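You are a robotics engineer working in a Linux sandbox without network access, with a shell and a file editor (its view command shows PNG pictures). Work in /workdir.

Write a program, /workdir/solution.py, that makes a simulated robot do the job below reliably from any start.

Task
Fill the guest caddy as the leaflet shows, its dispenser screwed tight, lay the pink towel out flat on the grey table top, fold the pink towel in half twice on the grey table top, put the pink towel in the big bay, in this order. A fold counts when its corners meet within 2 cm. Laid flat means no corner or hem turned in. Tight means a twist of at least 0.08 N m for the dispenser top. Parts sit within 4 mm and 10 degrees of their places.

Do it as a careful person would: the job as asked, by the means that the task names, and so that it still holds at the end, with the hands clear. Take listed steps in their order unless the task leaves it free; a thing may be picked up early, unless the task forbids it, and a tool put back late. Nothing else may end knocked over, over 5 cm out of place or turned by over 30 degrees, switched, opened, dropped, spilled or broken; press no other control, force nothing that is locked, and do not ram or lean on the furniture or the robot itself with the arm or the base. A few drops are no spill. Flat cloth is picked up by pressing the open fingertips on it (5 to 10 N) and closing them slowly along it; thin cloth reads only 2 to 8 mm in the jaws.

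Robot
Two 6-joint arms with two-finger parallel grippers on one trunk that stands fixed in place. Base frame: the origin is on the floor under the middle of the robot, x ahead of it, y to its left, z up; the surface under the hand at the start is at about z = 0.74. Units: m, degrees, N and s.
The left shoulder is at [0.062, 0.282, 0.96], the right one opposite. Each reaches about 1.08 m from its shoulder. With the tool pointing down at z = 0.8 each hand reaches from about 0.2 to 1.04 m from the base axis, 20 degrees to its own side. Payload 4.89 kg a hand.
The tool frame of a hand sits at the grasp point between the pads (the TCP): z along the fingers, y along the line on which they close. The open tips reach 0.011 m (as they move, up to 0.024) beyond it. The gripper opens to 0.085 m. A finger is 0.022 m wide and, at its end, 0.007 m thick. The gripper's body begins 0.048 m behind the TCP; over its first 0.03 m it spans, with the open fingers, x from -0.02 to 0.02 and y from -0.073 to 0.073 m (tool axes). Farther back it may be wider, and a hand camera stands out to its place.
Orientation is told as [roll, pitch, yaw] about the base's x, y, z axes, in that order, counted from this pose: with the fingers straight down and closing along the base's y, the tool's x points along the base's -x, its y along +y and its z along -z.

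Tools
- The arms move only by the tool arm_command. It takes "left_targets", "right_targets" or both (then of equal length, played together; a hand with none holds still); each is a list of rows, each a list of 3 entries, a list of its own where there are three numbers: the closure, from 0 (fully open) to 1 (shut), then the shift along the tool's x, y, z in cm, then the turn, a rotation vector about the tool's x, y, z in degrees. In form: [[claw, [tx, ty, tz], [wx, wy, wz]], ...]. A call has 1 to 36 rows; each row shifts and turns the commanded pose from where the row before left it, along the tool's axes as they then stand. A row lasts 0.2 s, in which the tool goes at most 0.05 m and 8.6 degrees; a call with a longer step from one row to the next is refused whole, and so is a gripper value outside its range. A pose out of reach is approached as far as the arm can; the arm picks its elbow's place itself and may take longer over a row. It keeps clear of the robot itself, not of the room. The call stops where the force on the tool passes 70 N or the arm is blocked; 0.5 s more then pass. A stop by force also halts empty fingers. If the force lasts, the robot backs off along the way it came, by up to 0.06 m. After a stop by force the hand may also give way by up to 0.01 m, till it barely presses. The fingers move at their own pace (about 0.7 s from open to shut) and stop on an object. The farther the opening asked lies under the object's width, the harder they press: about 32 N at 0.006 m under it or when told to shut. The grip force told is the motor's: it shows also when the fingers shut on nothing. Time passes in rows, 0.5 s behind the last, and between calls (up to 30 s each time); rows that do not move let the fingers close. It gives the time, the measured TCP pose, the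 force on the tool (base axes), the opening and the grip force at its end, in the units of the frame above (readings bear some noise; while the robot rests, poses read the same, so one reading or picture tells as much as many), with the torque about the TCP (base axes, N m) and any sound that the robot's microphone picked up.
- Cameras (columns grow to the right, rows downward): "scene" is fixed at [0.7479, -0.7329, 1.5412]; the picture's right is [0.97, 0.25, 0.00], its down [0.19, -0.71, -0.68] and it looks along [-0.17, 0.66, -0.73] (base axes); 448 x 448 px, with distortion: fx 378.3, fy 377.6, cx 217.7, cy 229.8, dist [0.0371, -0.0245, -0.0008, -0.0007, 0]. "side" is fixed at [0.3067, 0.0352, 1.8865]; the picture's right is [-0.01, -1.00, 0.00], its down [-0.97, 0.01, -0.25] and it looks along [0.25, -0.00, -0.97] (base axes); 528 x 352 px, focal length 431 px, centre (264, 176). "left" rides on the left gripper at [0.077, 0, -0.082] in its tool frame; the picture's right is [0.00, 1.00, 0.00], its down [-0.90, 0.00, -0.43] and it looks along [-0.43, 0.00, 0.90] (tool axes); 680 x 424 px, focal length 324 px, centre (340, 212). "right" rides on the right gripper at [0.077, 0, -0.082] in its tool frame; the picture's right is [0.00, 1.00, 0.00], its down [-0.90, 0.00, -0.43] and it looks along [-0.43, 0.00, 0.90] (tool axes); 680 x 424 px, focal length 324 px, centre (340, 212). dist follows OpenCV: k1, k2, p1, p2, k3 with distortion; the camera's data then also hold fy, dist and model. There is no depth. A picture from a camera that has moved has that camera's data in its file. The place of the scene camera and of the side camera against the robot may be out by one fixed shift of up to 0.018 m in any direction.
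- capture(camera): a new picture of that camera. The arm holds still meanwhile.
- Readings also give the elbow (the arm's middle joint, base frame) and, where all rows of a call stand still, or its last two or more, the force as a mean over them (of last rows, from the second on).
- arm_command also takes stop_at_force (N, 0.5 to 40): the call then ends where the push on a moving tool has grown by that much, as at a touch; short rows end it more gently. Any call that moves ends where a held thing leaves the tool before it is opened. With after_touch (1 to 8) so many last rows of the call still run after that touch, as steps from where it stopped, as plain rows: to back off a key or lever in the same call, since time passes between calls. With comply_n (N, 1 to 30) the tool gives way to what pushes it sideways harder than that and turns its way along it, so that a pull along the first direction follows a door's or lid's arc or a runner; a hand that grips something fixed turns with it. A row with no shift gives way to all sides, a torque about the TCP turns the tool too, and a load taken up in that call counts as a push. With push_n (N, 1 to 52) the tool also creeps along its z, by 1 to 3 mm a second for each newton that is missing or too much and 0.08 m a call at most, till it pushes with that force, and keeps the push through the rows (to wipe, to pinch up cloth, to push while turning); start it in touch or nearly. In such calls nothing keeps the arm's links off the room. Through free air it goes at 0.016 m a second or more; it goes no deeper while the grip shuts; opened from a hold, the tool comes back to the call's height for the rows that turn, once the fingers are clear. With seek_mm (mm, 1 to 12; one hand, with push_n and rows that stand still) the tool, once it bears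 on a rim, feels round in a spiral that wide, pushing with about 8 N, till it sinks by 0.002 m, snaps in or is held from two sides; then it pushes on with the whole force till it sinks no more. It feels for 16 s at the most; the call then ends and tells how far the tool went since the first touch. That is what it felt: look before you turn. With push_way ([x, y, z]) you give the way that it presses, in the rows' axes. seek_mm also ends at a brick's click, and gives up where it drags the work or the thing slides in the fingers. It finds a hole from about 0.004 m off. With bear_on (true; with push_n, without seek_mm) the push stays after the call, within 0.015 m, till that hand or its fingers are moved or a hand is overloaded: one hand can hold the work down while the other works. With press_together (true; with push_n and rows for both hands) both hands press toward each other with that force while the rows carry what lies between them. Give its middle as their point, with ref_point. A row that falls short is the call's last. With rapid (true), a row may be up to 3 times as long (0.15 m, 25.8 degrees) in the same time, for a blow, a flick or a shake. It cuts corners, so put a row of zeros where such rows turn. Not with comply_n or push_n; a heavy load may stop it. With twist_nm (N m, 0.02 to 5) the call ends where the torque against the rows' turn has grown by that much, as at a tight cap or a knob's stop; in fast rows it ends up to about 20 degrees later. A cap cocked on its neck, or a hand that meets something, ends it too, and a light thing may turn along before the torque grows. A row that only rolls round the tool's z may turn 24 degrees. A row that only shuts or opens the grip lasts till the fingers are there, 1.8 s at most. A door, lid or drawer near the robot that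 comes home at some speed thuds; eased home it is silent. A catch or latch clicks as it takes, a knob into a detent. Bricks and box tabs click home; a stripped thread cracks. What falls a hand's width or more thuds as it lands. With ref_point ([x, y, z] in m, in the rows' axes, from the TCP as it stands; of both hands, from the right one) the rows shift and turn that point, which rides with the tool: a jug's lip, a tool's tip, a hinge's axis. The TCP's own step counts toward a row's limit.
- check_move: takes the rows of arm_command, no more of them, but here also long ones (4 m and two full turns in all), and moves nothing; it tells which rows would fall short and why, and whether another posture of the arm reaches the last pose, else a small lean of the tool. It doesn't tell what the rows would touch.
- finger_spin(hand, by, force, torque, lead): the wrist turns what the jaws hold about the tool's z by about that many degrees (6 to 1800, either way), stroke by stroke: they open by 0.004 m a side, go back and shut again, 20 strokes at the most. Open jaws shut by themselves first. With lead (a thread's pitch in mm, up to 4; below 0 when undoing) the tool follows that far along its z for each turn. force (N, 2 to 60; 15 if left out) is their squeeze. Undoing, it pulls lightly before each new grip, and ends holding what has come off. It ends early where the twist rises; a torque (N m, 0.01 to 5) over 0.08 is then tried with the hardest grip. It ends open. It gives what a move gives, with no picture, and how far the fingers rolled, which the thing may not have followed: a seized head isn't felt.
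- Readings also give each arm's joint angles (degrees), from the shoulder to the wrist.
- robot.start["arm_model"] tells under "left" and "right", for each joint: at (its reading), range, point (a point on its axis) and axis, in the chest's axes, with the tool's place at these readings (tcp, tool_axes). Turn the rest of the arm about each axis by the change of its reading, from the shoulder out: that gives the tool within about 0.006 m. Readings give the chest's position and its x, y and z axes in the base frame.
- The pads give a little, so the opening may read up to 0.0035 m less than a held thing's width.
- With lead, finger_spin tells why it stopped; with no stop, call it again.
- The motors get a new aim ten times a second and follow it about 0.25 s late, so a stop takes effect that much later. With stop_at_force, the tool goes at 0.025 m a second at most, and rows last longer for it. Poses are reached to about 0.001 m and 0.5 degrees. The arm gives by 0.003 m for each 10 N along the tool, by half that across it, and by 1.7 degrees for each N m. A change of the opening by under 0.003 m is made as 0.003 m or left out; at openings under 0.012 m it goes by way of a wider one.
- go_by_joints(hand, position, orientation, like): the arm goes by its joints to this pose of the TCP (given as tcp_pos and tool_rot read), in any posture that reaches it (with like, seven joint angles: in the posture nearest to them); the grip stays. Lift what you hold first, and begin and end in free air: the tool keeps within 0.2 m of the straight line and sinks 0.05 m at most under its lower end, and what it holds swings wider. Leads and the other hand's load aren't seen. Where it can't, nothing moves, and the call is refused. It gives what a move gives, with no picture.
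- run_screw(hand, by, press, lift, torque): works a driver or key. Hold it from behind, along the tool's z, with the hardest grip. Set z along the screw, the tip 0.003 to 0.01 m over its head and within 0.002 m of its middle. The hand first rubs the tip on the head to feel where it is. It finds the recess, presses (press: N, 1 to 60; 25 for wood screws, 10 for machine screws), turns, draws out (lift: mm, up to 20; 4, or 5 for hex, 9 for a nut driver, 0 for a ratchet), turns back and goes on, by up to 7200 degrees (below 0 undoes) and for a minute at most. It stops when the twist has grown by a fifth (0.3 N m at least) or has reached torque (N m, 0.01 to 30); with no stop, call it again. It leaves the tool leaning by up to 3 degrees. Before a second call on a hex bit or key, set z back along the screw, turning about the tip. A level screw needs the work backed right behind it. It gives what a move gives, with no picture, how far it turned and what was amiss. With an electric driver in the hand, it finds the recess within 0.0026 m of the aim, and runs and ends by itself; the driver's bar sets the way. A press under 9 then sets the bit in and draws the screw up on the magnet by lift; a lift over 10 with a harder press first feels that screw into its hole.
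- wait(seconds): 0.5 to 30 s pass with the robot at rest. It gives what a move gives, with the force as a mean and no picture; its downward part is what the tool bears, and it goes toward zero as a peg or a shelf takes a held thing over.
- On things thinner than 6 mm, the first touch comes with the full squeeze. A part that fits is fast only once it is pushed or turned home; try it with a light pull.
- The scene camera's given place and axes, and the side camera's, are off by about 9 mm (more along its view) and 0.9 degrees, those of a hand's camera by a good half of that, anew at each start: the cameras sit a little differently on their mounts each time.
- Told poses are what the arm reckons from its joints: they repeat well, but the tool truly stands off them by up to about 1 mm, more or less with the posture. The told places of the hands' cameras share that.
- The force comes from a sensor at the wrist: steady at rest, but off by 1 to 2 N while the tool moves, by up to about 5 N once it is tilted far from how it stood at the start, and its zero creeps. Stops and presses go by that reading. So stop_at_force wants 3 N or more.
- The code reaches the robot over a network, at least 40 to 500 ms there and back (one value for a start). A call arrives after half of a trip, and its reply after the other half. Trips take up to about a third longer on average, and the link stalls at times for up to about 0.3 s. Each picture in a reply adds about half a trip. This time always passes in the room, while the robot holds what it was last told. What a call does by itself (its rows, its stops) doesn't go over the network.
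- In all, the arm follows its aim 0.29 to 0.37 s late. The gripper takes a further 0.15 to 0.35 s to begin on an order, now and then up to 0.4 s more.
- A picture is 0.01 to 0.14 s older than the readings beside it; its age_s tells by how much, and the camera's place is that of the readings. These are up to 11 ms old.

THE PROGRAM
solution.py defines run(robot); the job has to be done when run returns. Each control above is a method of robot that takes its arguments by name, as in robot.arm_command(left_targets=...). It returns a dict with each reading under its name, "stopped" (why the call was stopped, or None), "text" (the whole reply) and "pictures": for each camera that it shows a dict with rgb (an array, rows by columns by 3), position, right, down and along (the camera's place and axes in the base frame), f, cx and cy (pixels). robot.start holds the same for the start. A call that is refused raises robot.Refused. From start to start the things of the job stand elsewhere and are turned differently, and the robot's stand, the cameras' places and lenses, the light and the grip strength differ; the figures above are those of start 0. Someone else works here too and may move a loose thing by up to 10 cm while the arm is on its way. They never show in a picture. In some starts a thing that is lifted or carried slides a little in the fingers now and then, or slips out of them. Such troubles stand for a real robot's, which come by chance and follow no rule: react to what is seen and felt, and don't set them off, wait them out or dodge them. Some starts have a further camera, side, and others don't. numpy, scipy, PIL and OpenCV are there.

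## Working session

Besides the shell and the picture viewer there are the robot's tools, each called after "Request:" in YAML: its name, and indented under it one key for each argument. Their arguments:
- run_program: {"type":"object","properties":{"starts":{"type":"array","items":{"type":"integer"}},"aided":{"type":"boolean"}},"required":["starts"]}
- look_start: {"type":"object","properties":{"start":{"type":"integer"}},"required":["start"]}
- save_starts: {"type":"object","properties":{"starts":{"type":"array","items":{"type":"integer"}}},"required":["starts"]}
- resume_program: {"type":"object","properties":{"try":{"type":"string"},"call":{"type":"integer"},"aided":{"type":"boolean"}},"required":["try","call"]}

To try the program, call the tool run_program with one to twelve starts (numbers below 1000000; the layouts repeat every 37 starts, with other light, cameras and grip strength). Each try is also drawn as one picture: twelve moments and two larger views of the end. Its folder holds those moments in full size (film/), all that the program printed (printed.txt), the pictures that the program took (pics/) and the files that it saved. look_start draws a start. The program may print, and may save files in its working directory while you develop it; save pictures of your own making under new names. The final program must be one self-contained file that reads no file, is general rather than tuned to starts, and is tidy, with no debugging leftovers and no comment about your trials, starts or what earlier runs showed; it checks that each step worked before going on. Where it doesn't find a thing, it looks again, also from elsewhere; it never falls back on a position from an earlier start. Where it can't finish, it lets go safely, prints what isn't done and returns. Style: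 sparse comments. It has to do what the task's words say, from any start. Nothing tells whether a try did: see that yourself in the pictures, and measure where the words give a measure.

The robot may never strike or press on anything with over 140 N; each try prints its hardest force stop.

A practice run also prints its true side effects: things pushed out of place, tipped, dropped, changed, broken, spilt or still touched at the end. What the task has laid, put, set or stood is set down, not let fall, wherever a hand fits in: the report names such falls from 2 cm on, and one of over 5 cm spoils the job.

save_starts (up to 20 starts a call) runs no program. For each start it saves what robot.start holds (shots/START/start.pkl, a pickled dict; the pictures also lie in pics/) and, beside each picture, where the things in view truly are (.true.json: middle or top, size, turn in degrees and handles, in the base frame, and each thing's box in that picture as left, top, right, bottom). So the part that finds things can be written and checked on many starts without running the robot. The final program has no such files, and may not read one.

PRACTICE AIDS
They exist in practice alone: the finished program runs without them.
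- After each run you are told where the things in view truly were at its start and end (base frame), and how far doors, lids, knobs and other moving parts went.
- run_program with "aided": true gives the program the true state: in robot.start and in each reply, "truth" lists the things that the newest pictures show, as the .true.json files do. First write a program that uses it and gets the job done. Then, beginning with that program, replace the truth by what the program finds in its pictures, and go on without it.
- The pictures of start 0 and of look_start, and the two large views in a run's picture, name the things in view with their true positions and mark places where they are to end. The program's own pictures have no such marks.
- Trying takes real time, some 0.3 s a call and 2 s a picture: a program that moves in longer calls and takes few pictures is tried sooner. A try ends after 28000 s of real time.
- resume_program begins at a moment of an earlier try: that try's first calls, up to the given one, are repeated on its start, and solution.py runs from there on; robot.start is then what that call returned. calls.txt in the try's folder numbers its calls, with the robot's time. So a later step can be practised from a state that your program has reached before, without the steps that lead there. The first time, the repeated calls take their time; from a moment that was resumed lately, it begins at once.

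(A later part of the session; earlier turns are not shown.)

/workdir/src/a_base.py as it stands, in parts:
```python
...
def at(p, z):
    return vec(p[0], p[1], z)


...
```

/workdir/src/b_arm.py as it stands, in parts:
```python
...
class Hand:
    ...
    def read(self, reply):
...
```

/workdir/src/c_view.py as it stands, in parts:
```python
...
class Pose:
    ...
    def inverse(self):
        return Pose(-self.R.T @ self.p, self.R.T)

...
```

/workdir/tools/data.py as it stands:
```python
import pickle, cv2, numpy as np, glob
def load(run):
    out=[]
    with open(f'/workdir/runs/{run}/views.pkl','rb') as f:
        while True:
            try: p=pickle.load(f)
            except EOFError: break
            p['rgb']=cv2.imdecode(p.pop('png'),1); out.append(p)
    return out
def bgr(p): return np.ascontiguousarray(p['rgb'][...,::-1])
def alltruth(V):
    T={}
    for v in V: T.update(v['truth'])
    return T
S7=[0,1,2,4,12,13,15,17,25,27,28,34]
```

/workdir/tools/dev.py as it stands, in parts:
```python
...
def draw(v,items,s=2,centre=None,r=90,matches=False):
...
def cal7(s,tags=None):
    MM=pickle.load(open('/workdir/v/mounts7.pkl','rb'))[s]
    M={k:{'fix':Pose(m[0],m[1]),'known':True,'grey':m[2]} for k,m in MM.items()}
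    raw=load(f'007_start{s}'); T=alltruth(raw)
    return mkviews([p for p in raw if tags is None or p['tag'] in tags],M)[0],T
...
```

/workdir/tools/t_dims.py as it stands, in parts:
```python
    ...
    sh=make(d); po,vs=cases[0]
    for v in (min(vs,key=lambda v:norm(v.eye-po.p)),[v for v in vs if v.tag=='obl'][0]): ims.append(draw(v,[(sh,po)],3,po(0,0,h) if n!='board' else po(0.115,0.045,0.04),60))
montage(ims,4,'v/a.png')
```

View /workdir/v/a.png

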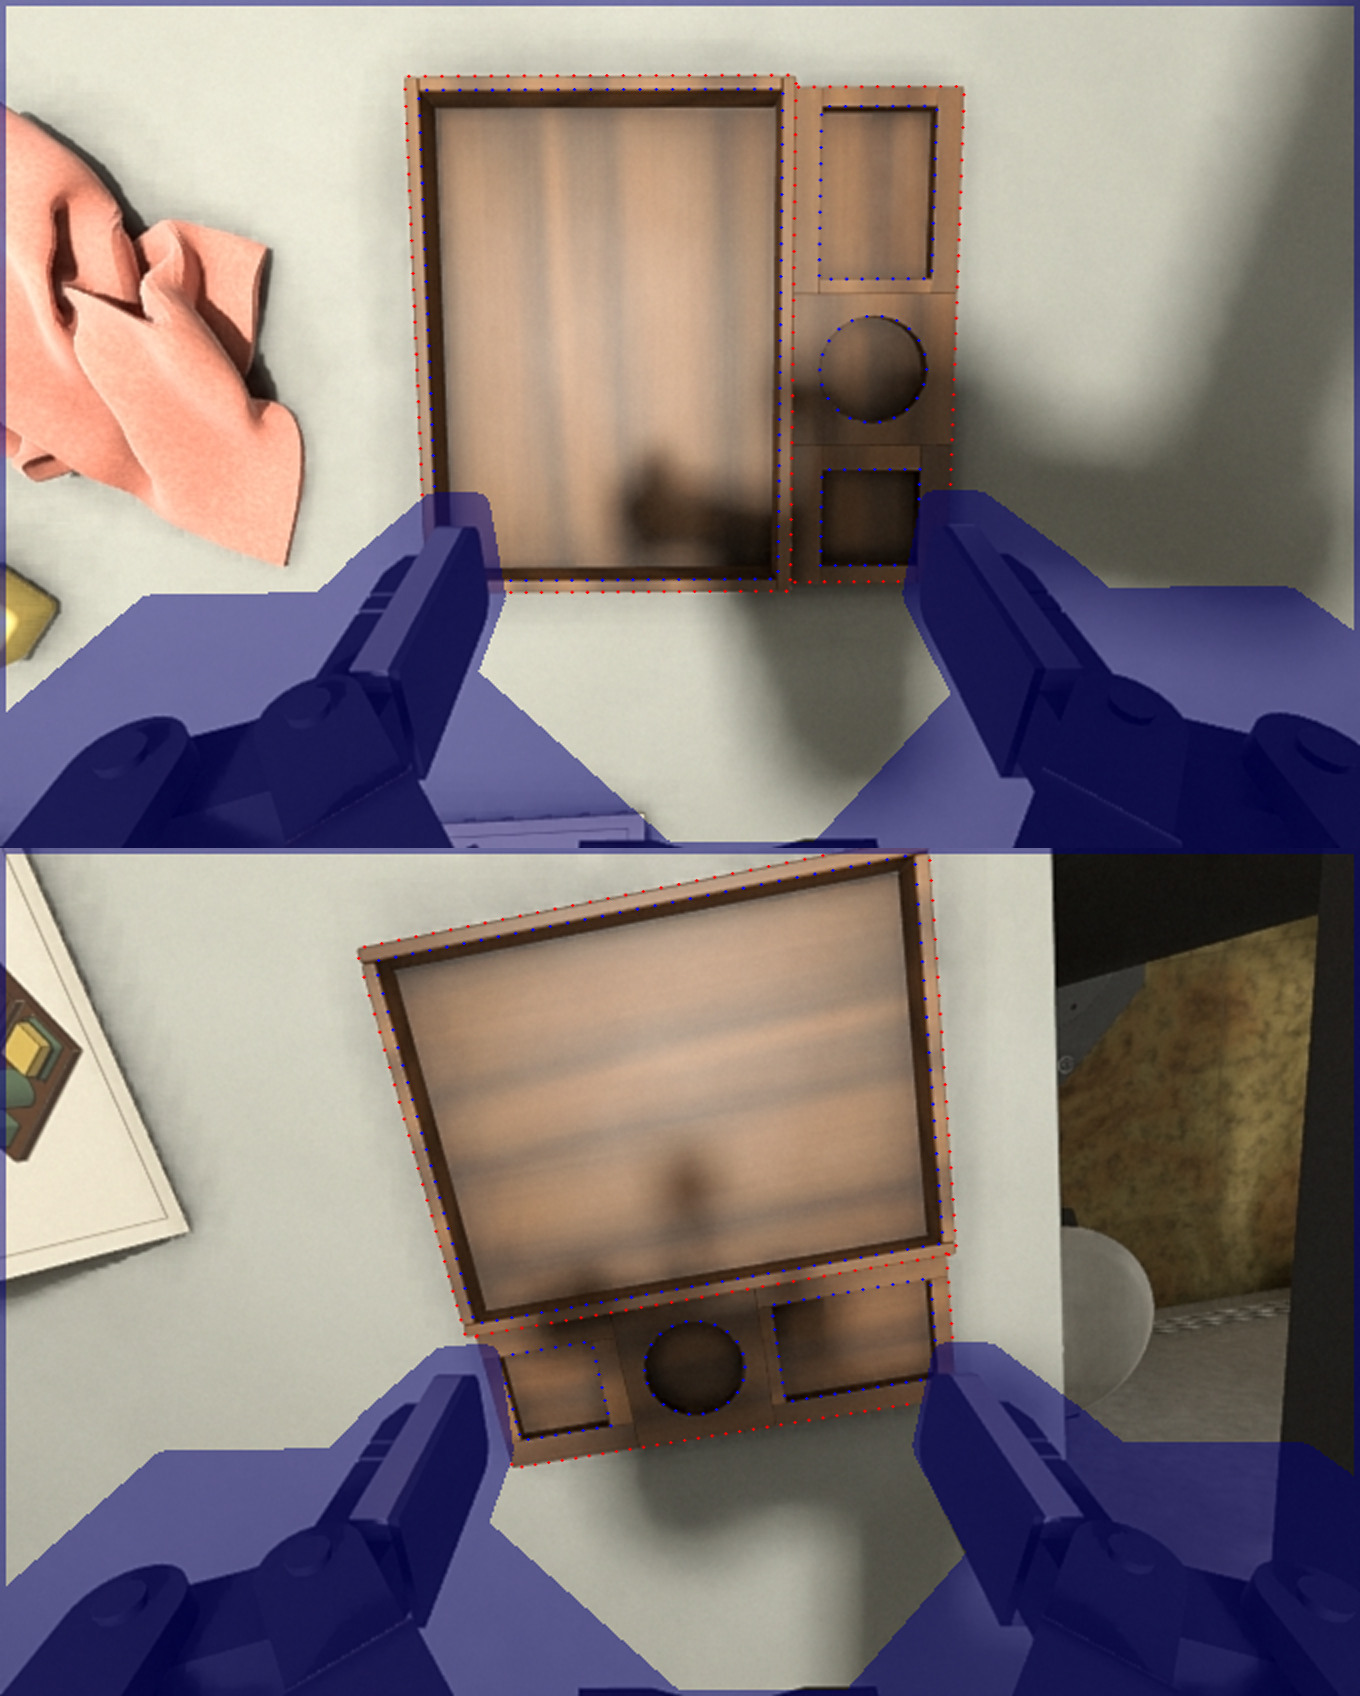

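```bash
cd /workdir; sed -i "s/\[v for v in vs if v.tag=='obl'\]\[0\]/min(vs,key=lambda v:unit(v.eye-po.p)[2])/" tools/t_dims.py; python3 tools/t_dims.py; python3 - <<'E'
exec(open('/workdir/tools/dev.py').read())
V,T=cal7(0,['cal']); po=Pose(at(T['guest caddy']['centre'],0.74))
M=cv2.imread('v/a.png'); X=np.hstack([draw(v,[(CADDY,po)],1) for v in V if v.cam=='right'])
X=np.pad(X,((0,0),(0,M.shape[1]-X.shape[1]),(0,0))); cv2.imwrite('v/a.png',np.vstack([M,X]))
E
```

```text
bottle [24.8 79.7  4.9  5.  11.  91.5  8.5 11.9] [(0, [1.3, -1.5], 0.35), (2, [-0.0, 0.2], 0.36), (25, [0.6, -0.8], 0.38)]
jar [27.1 60.2 23.4] [(0, [1.5, -1.4], 0.48), (1, [-1.3, -1.2], 0.56), (2, [0.3, 0.1], 0.53), (4, [0.5, -0.8], 0.64), (15, [0.1, -0.1], 0.62), (17, [0.8, -0.4], 0.56), (25, [0.1, -1.3], 0.53), (28, [0.6, -1.7], 0.48)]
lid [26.9  7.4 13.4  7.3 29.  25.   5.8] [(0, [1.1, -1.2], 0.64), (1, [-1.2, -0.9], 0.65), (2, [0.2, 0.6], 0.64), (4, [0.6, -0.9], 0.75), (15, [0.5, 0.7], 0.71), (17, [0.6, -0.2], 0.69), (25, [0.7, -0.9], 0.66), (28, [0.5, -1.3], 0.58)]
holder [41.8 27.8 21.9  7.4  3.   6.5] [(0, [1.3, -1.1], 0.57), (1, [-1.5, -1.4], 0.7), (4, [0.3, -0.4], 0.77), (17, [0.8, -0.0], 0.68), (25, [0.3, -0.8], 0.65), (28, [0.2, -1.5], 0.54)]
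soap [35.3 21.4 31.1  6.2  5. ] [(0, [0.9, -0.6], 0.74), (1, [-1.3, -0.7], 0.75), (4, [0.4, -0.6], 0.79), (15, [-0.4, -0.0], 0.83), (17, [0.0, -0.6], 0.74), (25, [0.4, -1.6], 0.73)]
board [160.2  85.3   8.3   8.9  86.1 113.9  43.2   3.1] [(0, [1.0, -1.4], 0.58), (1, [-1.0, -1.0], 0.66), (2, [0.3, 0.2], 0.63), (4, [0.9, -0.3], 0.69), (15, [0.7, -0.0], 0.64), (17, [0.6, -0.2], 0.67), (25, [0.7, -0.4], 0.57), (28, [0.4, -1.5], 0.57)]
```

View /workdir/v/a.png

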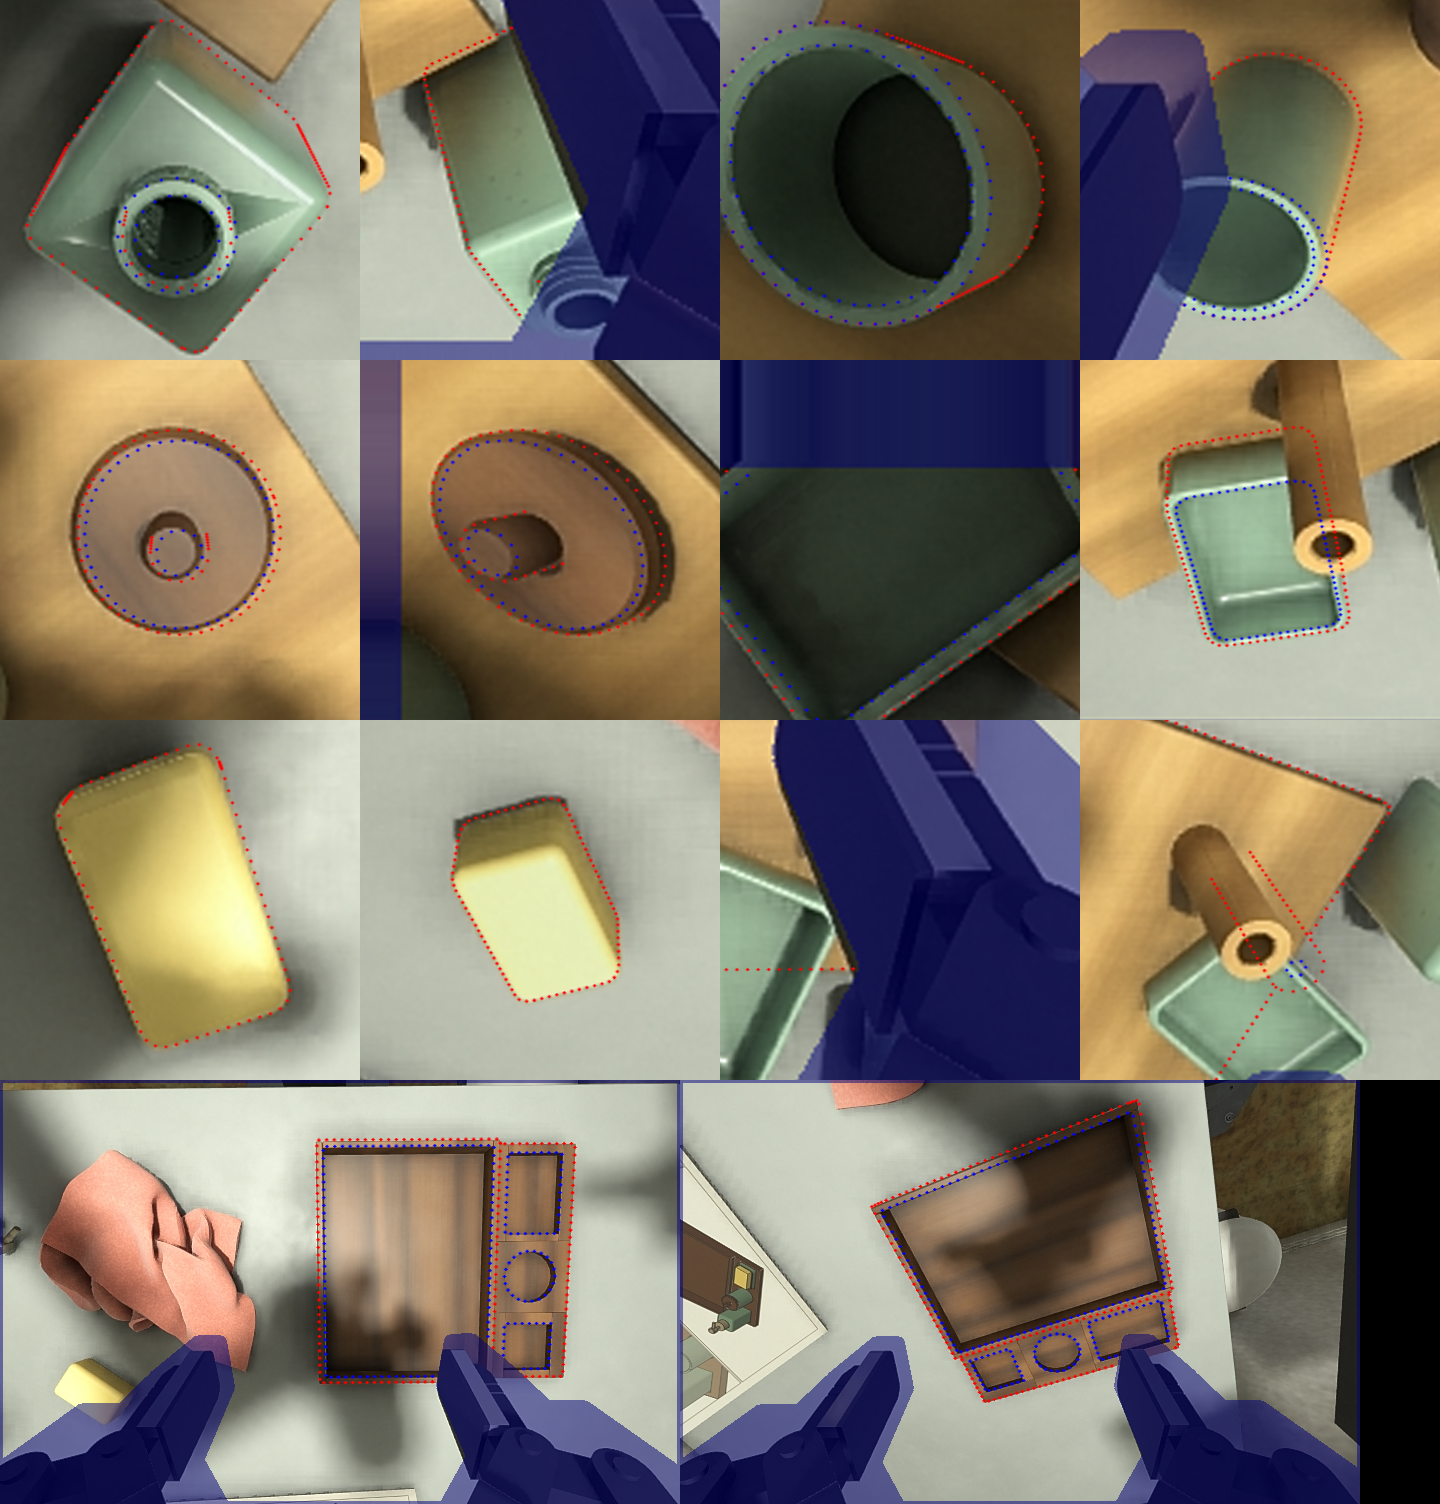

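```bash
cd /workdir; python3 - <<'E'
exec(open('/workdir/tools/dev.py').read())
np.set_printoptions(suppress=True,linewidth=200)
for s in (0,2):
    V,T=cal7(s,['cal','over','obl','sur'])
    for v in V:
        rel=v.hand.inverse()@v.told
        print(s,v.cam,v.tag,v.hand.p.round(2),'tool frame',((rel.p-[0.077,0,-0.082])*1000).round(1),'base',(v.hand.R@(rel.p-[0.077,0,-0.082])*1000).round(1),rel.R[:,2].round(4),rel.R[:,0].round(4))
E
```

```text
0 left over [0.5  0.25 1.14] tool frame [-1.1  0.8 -0.4] base [1.2 0.8 0.1] [-0.4275 -0.0013  0.904 ] [-0.0008  1.      0.0011]
0 right over [ 0.5  -0.35  1.14] tool frame [ 0.2 -0.   0.7] base [-0.4 -0.  -0.6] [-0.4272 -0.001   0.9042] [0.0006 1.     0.0014]
0 left over [0.68 0.15 1.14] tool frame [-1.5  1.   0.4] base [ 1.4  1.  -0.6] [-0.4308 -0.0012  0.9024] [-0.0004  1.      0.0011]
0 right over [ 0.66 -0.35  1.14] tool frame [ 0.5 -0.1  1.2] base [-0.7 -0.1 -1.1] [-0.431  -0.0012  0.9024] [0.0002 1.     0.0015]
0 left cal [0.55 0.18 0.99] tool frame [-1.6  0.6 -0.2] base [ 1.6  0.6 -0.3] [-0.4302 -0.0013  0.9027] [0.0002 1.     0.0016]
0 right sur [ 0.65 -0.35  0.99] tool frame [ 0.3 -0.3  1.4] base [-0.8 -0.3 -1.2] [-0.431  -0.0008  0.9024] [-0.     1.     0.001]
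0 left cal [0.5  0.19 0.99] tool frame [-0.8 -1.2  0.3] base [ 1.3  0.6 -0.4] [-0.4299 -0.0017  0.9029] [-0.0016  1.      0.001 ]
0 right sur [ 0.65 -0.55  0.99] tool frame [0.2 0.  1.4] base [-0.7  0.  -1.3] [-0.4307 -0.0009  0.9025] [-0.0005  1.      0.0008]
0 left cal [0.5  0.17 0.99] tool frame [0.9 1.4 0.6] base [ 1.3  1.2 -0.4] [-0.4313 -0.0001  0.9022] [0.0002 1.     0.0002]
0 right sur [ 0.48 -0.55  0.99] tool frame [ 0.2 -0.3  1.4] base [-0.7 -0.3 -1.2] [-0.4305 -0.0012  0.9026] [-0.0007  1.      0.0009]
0 left cal [0.46 0.18 0.96] tool frame [-1.4  0.6  0.8] base [ 1.5  0.6 -0.7] [-0.4308  0.0007  0.9024] [ 0.001   1.     -0.0003]
0 right sur [ 0.48 -0.35  0.99] tool frame [ 0.2 -0.8  1.4] base [-0.7 -0.8 -1.3] [-0.431   0.0019  0.9024] [-0.0011  1.     -0.0026]
0 right obl [ 0.47 -0.53  1.01] tool frame [0.3 0.8 0.8] base [-0.8  0.1 -0.8] [-0.4298 -0.0008  0.9029] [-0.0005  1.      0.0007]
0 right obl [ 0.47 -0.38  1.01] tool frame [-0.2 -0.9  1. ] base [-0.7 -0.6 -1. ] [-0.4308  0.0011  0.9025] [-0.0002  1.     -0.0013]
0 right cal [0.54 0.06 1.01] tool frame [ 0.4 -0.4  1.1] base [-0.8 -0.4 -0.9] [-0.4321  0.0003  0.9018] [ 0.0001  1.     -0.0002]
0 right cal [0.5  0.11 1.  ] tool frame [0.7 0.6 0.9] base [-0.8 -0.5 -0.9] [-0.4307 -0.0017  0.9025] [-0.0017  1.      0.0012]
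2 left over [0.5  0.25 1.14] tool frame [ 0.7 -0.6  0.6] base [-0.8 -0.6 -0.4] [-0.4297 -0.0007  0.903 ] [-0.0008  1.      0.0003]
2 right over [ 0.5  -0.35  1.14] tool frame [-0.7  0.7  0.5] base [ 0.5  0.7 -0.7] [-0.4276 -0.0034  0.904 ] [-0.0012  1.      0.0032]
2 left over [0.68 0.15 1.14] tool frame [ 0.1 -0.8  1. ] base [-0.3 -0.8 -1. ] [-0.4298 -0.0008  0.9029] [-0.0003  1.      0.0007]
2 right over [ 0.66 -0.35  1.14] tool frame [-1.   0.2  1.3] base [ 0.7  0.2 -1.5] [-0.4308 -0.0008  0.9024] [-0.0017  1.      0.    ]
2 left cal [0.6  0.23 0.99] tool frame [ 0.9 -0.6  0.6] base [-1.1 -0.6 -0.3] [-0.43    0.0002  0.9028] [-0.0012  1.     -0.0008]
2 right sur [ 0.7  -0.3   0.98] tool frame [-0.4  0.5  0.4] base [ 0.3  0.5 -0.6] [-0.4317 -0.0006  0.902 ] [-0.0019  1.     -0.0001]
2 left cal [0.55 0.24 0.99] tool frame [1.1 0.9 0.6] base [-1.1 -1.  -0.4] [-0.4297  0.0004  0.903 ] [-0.0004  1.     -0.0007]
2 right sur [ 0.7  -0.5   0.99] tool frame [-1.   0.4  0.8] base [ 0.7  0.4 -1. ] [-0.4291 -0.0015  0.9033] [-0.0018  1.      0.0008]
2 left cal [0.55 0.22 0.99] tool frame [-0.5 -1.2  0.5] base [-1.2 -0.6 -0.5] [-0.432  -0.0005  0.9019] [0.0002 1.     0.0006]
2 right sur [ 0.53 -0.5   0.98] tool frame [-0.6  0.3  0.8] base [ 0.3  0.3 -1. ] [-0.4298 -0.0007  0.9029] [-0.0001  1.      0.0006]
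2 left cal [0.51 0.23 0.96] tool frame [ 0.7 -0.5  0.6] base [-0.6 -0.5 -0.7] [-0.4297 -0.0017  0.903 ] [-0.0006  1.      0.0015]
2 right sur [ 0.53 -0.3   0.98] tool frame [-0.7  0.1  0.7] base [ 0.4  0.1 -0.9] [-0.4314 -0.0001  0.9022] [-0.0011  1.     -0.0004]
2 right obl [ 0.52 -0.47  1.01] tool frame [-0.8 -0.5  0.8] base [ 0.7  0.6 -0.8] [-0.4295 -0.0007  0.9031] [-0.0009  1.      0.0004]
2 right obl [ 0.52 -0.33  1.01] tool frame [0.3 0.7 1.1] base [ 0.6  0.4 -1.1] [-0.4311 -0.0012  0.9023] [-0.0008  1.      0.0009]
2 right cal [0.59 0.11 1.01] tool frame [0.  0.3 0.6] base [-0.2  0.3 -0.5] [-0.431  -0.0011  0.9023] [-0.0013  1.      0.0006]
2 right cal [0.55 0.16 1.  ] tool frame [-0.5 -0.4  1.2] base [ 0.6  0.3 -1.2] [-0.4294 -0.0008  0.9031] [-0.0008  1.      0.0006]
```

```bash
cd /workdir; ls; wc src/* tools/*
```

```text
pics
runs
shots
solution.py
src
start0
tools
v
   60   139  1160 src/a_base.py
  107   547  4444 src/b_arm.py
   35   157  1361 src/base0.py
  261  1598 12051 src/c_view.py
   23   162  1099 src/d_models.py
   46   108  2662 src/e1.py
   45   120  2703 src/e2.py
   36   185  1628 src/x_arm0.py
   23    76  1104 src/x_dbg.py
   15    40   465 tools/data.py
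   49   180  2756 tools/dev.py
   15    61   827 tools/mont.py
   19    78  1301 tools/t_caddy.py
   25    79  2027 tools/t_dims.py
   16    58   909 tools/t_parts.py
    6    16   186 tools/tr.py
  781  3604 36683 total
```

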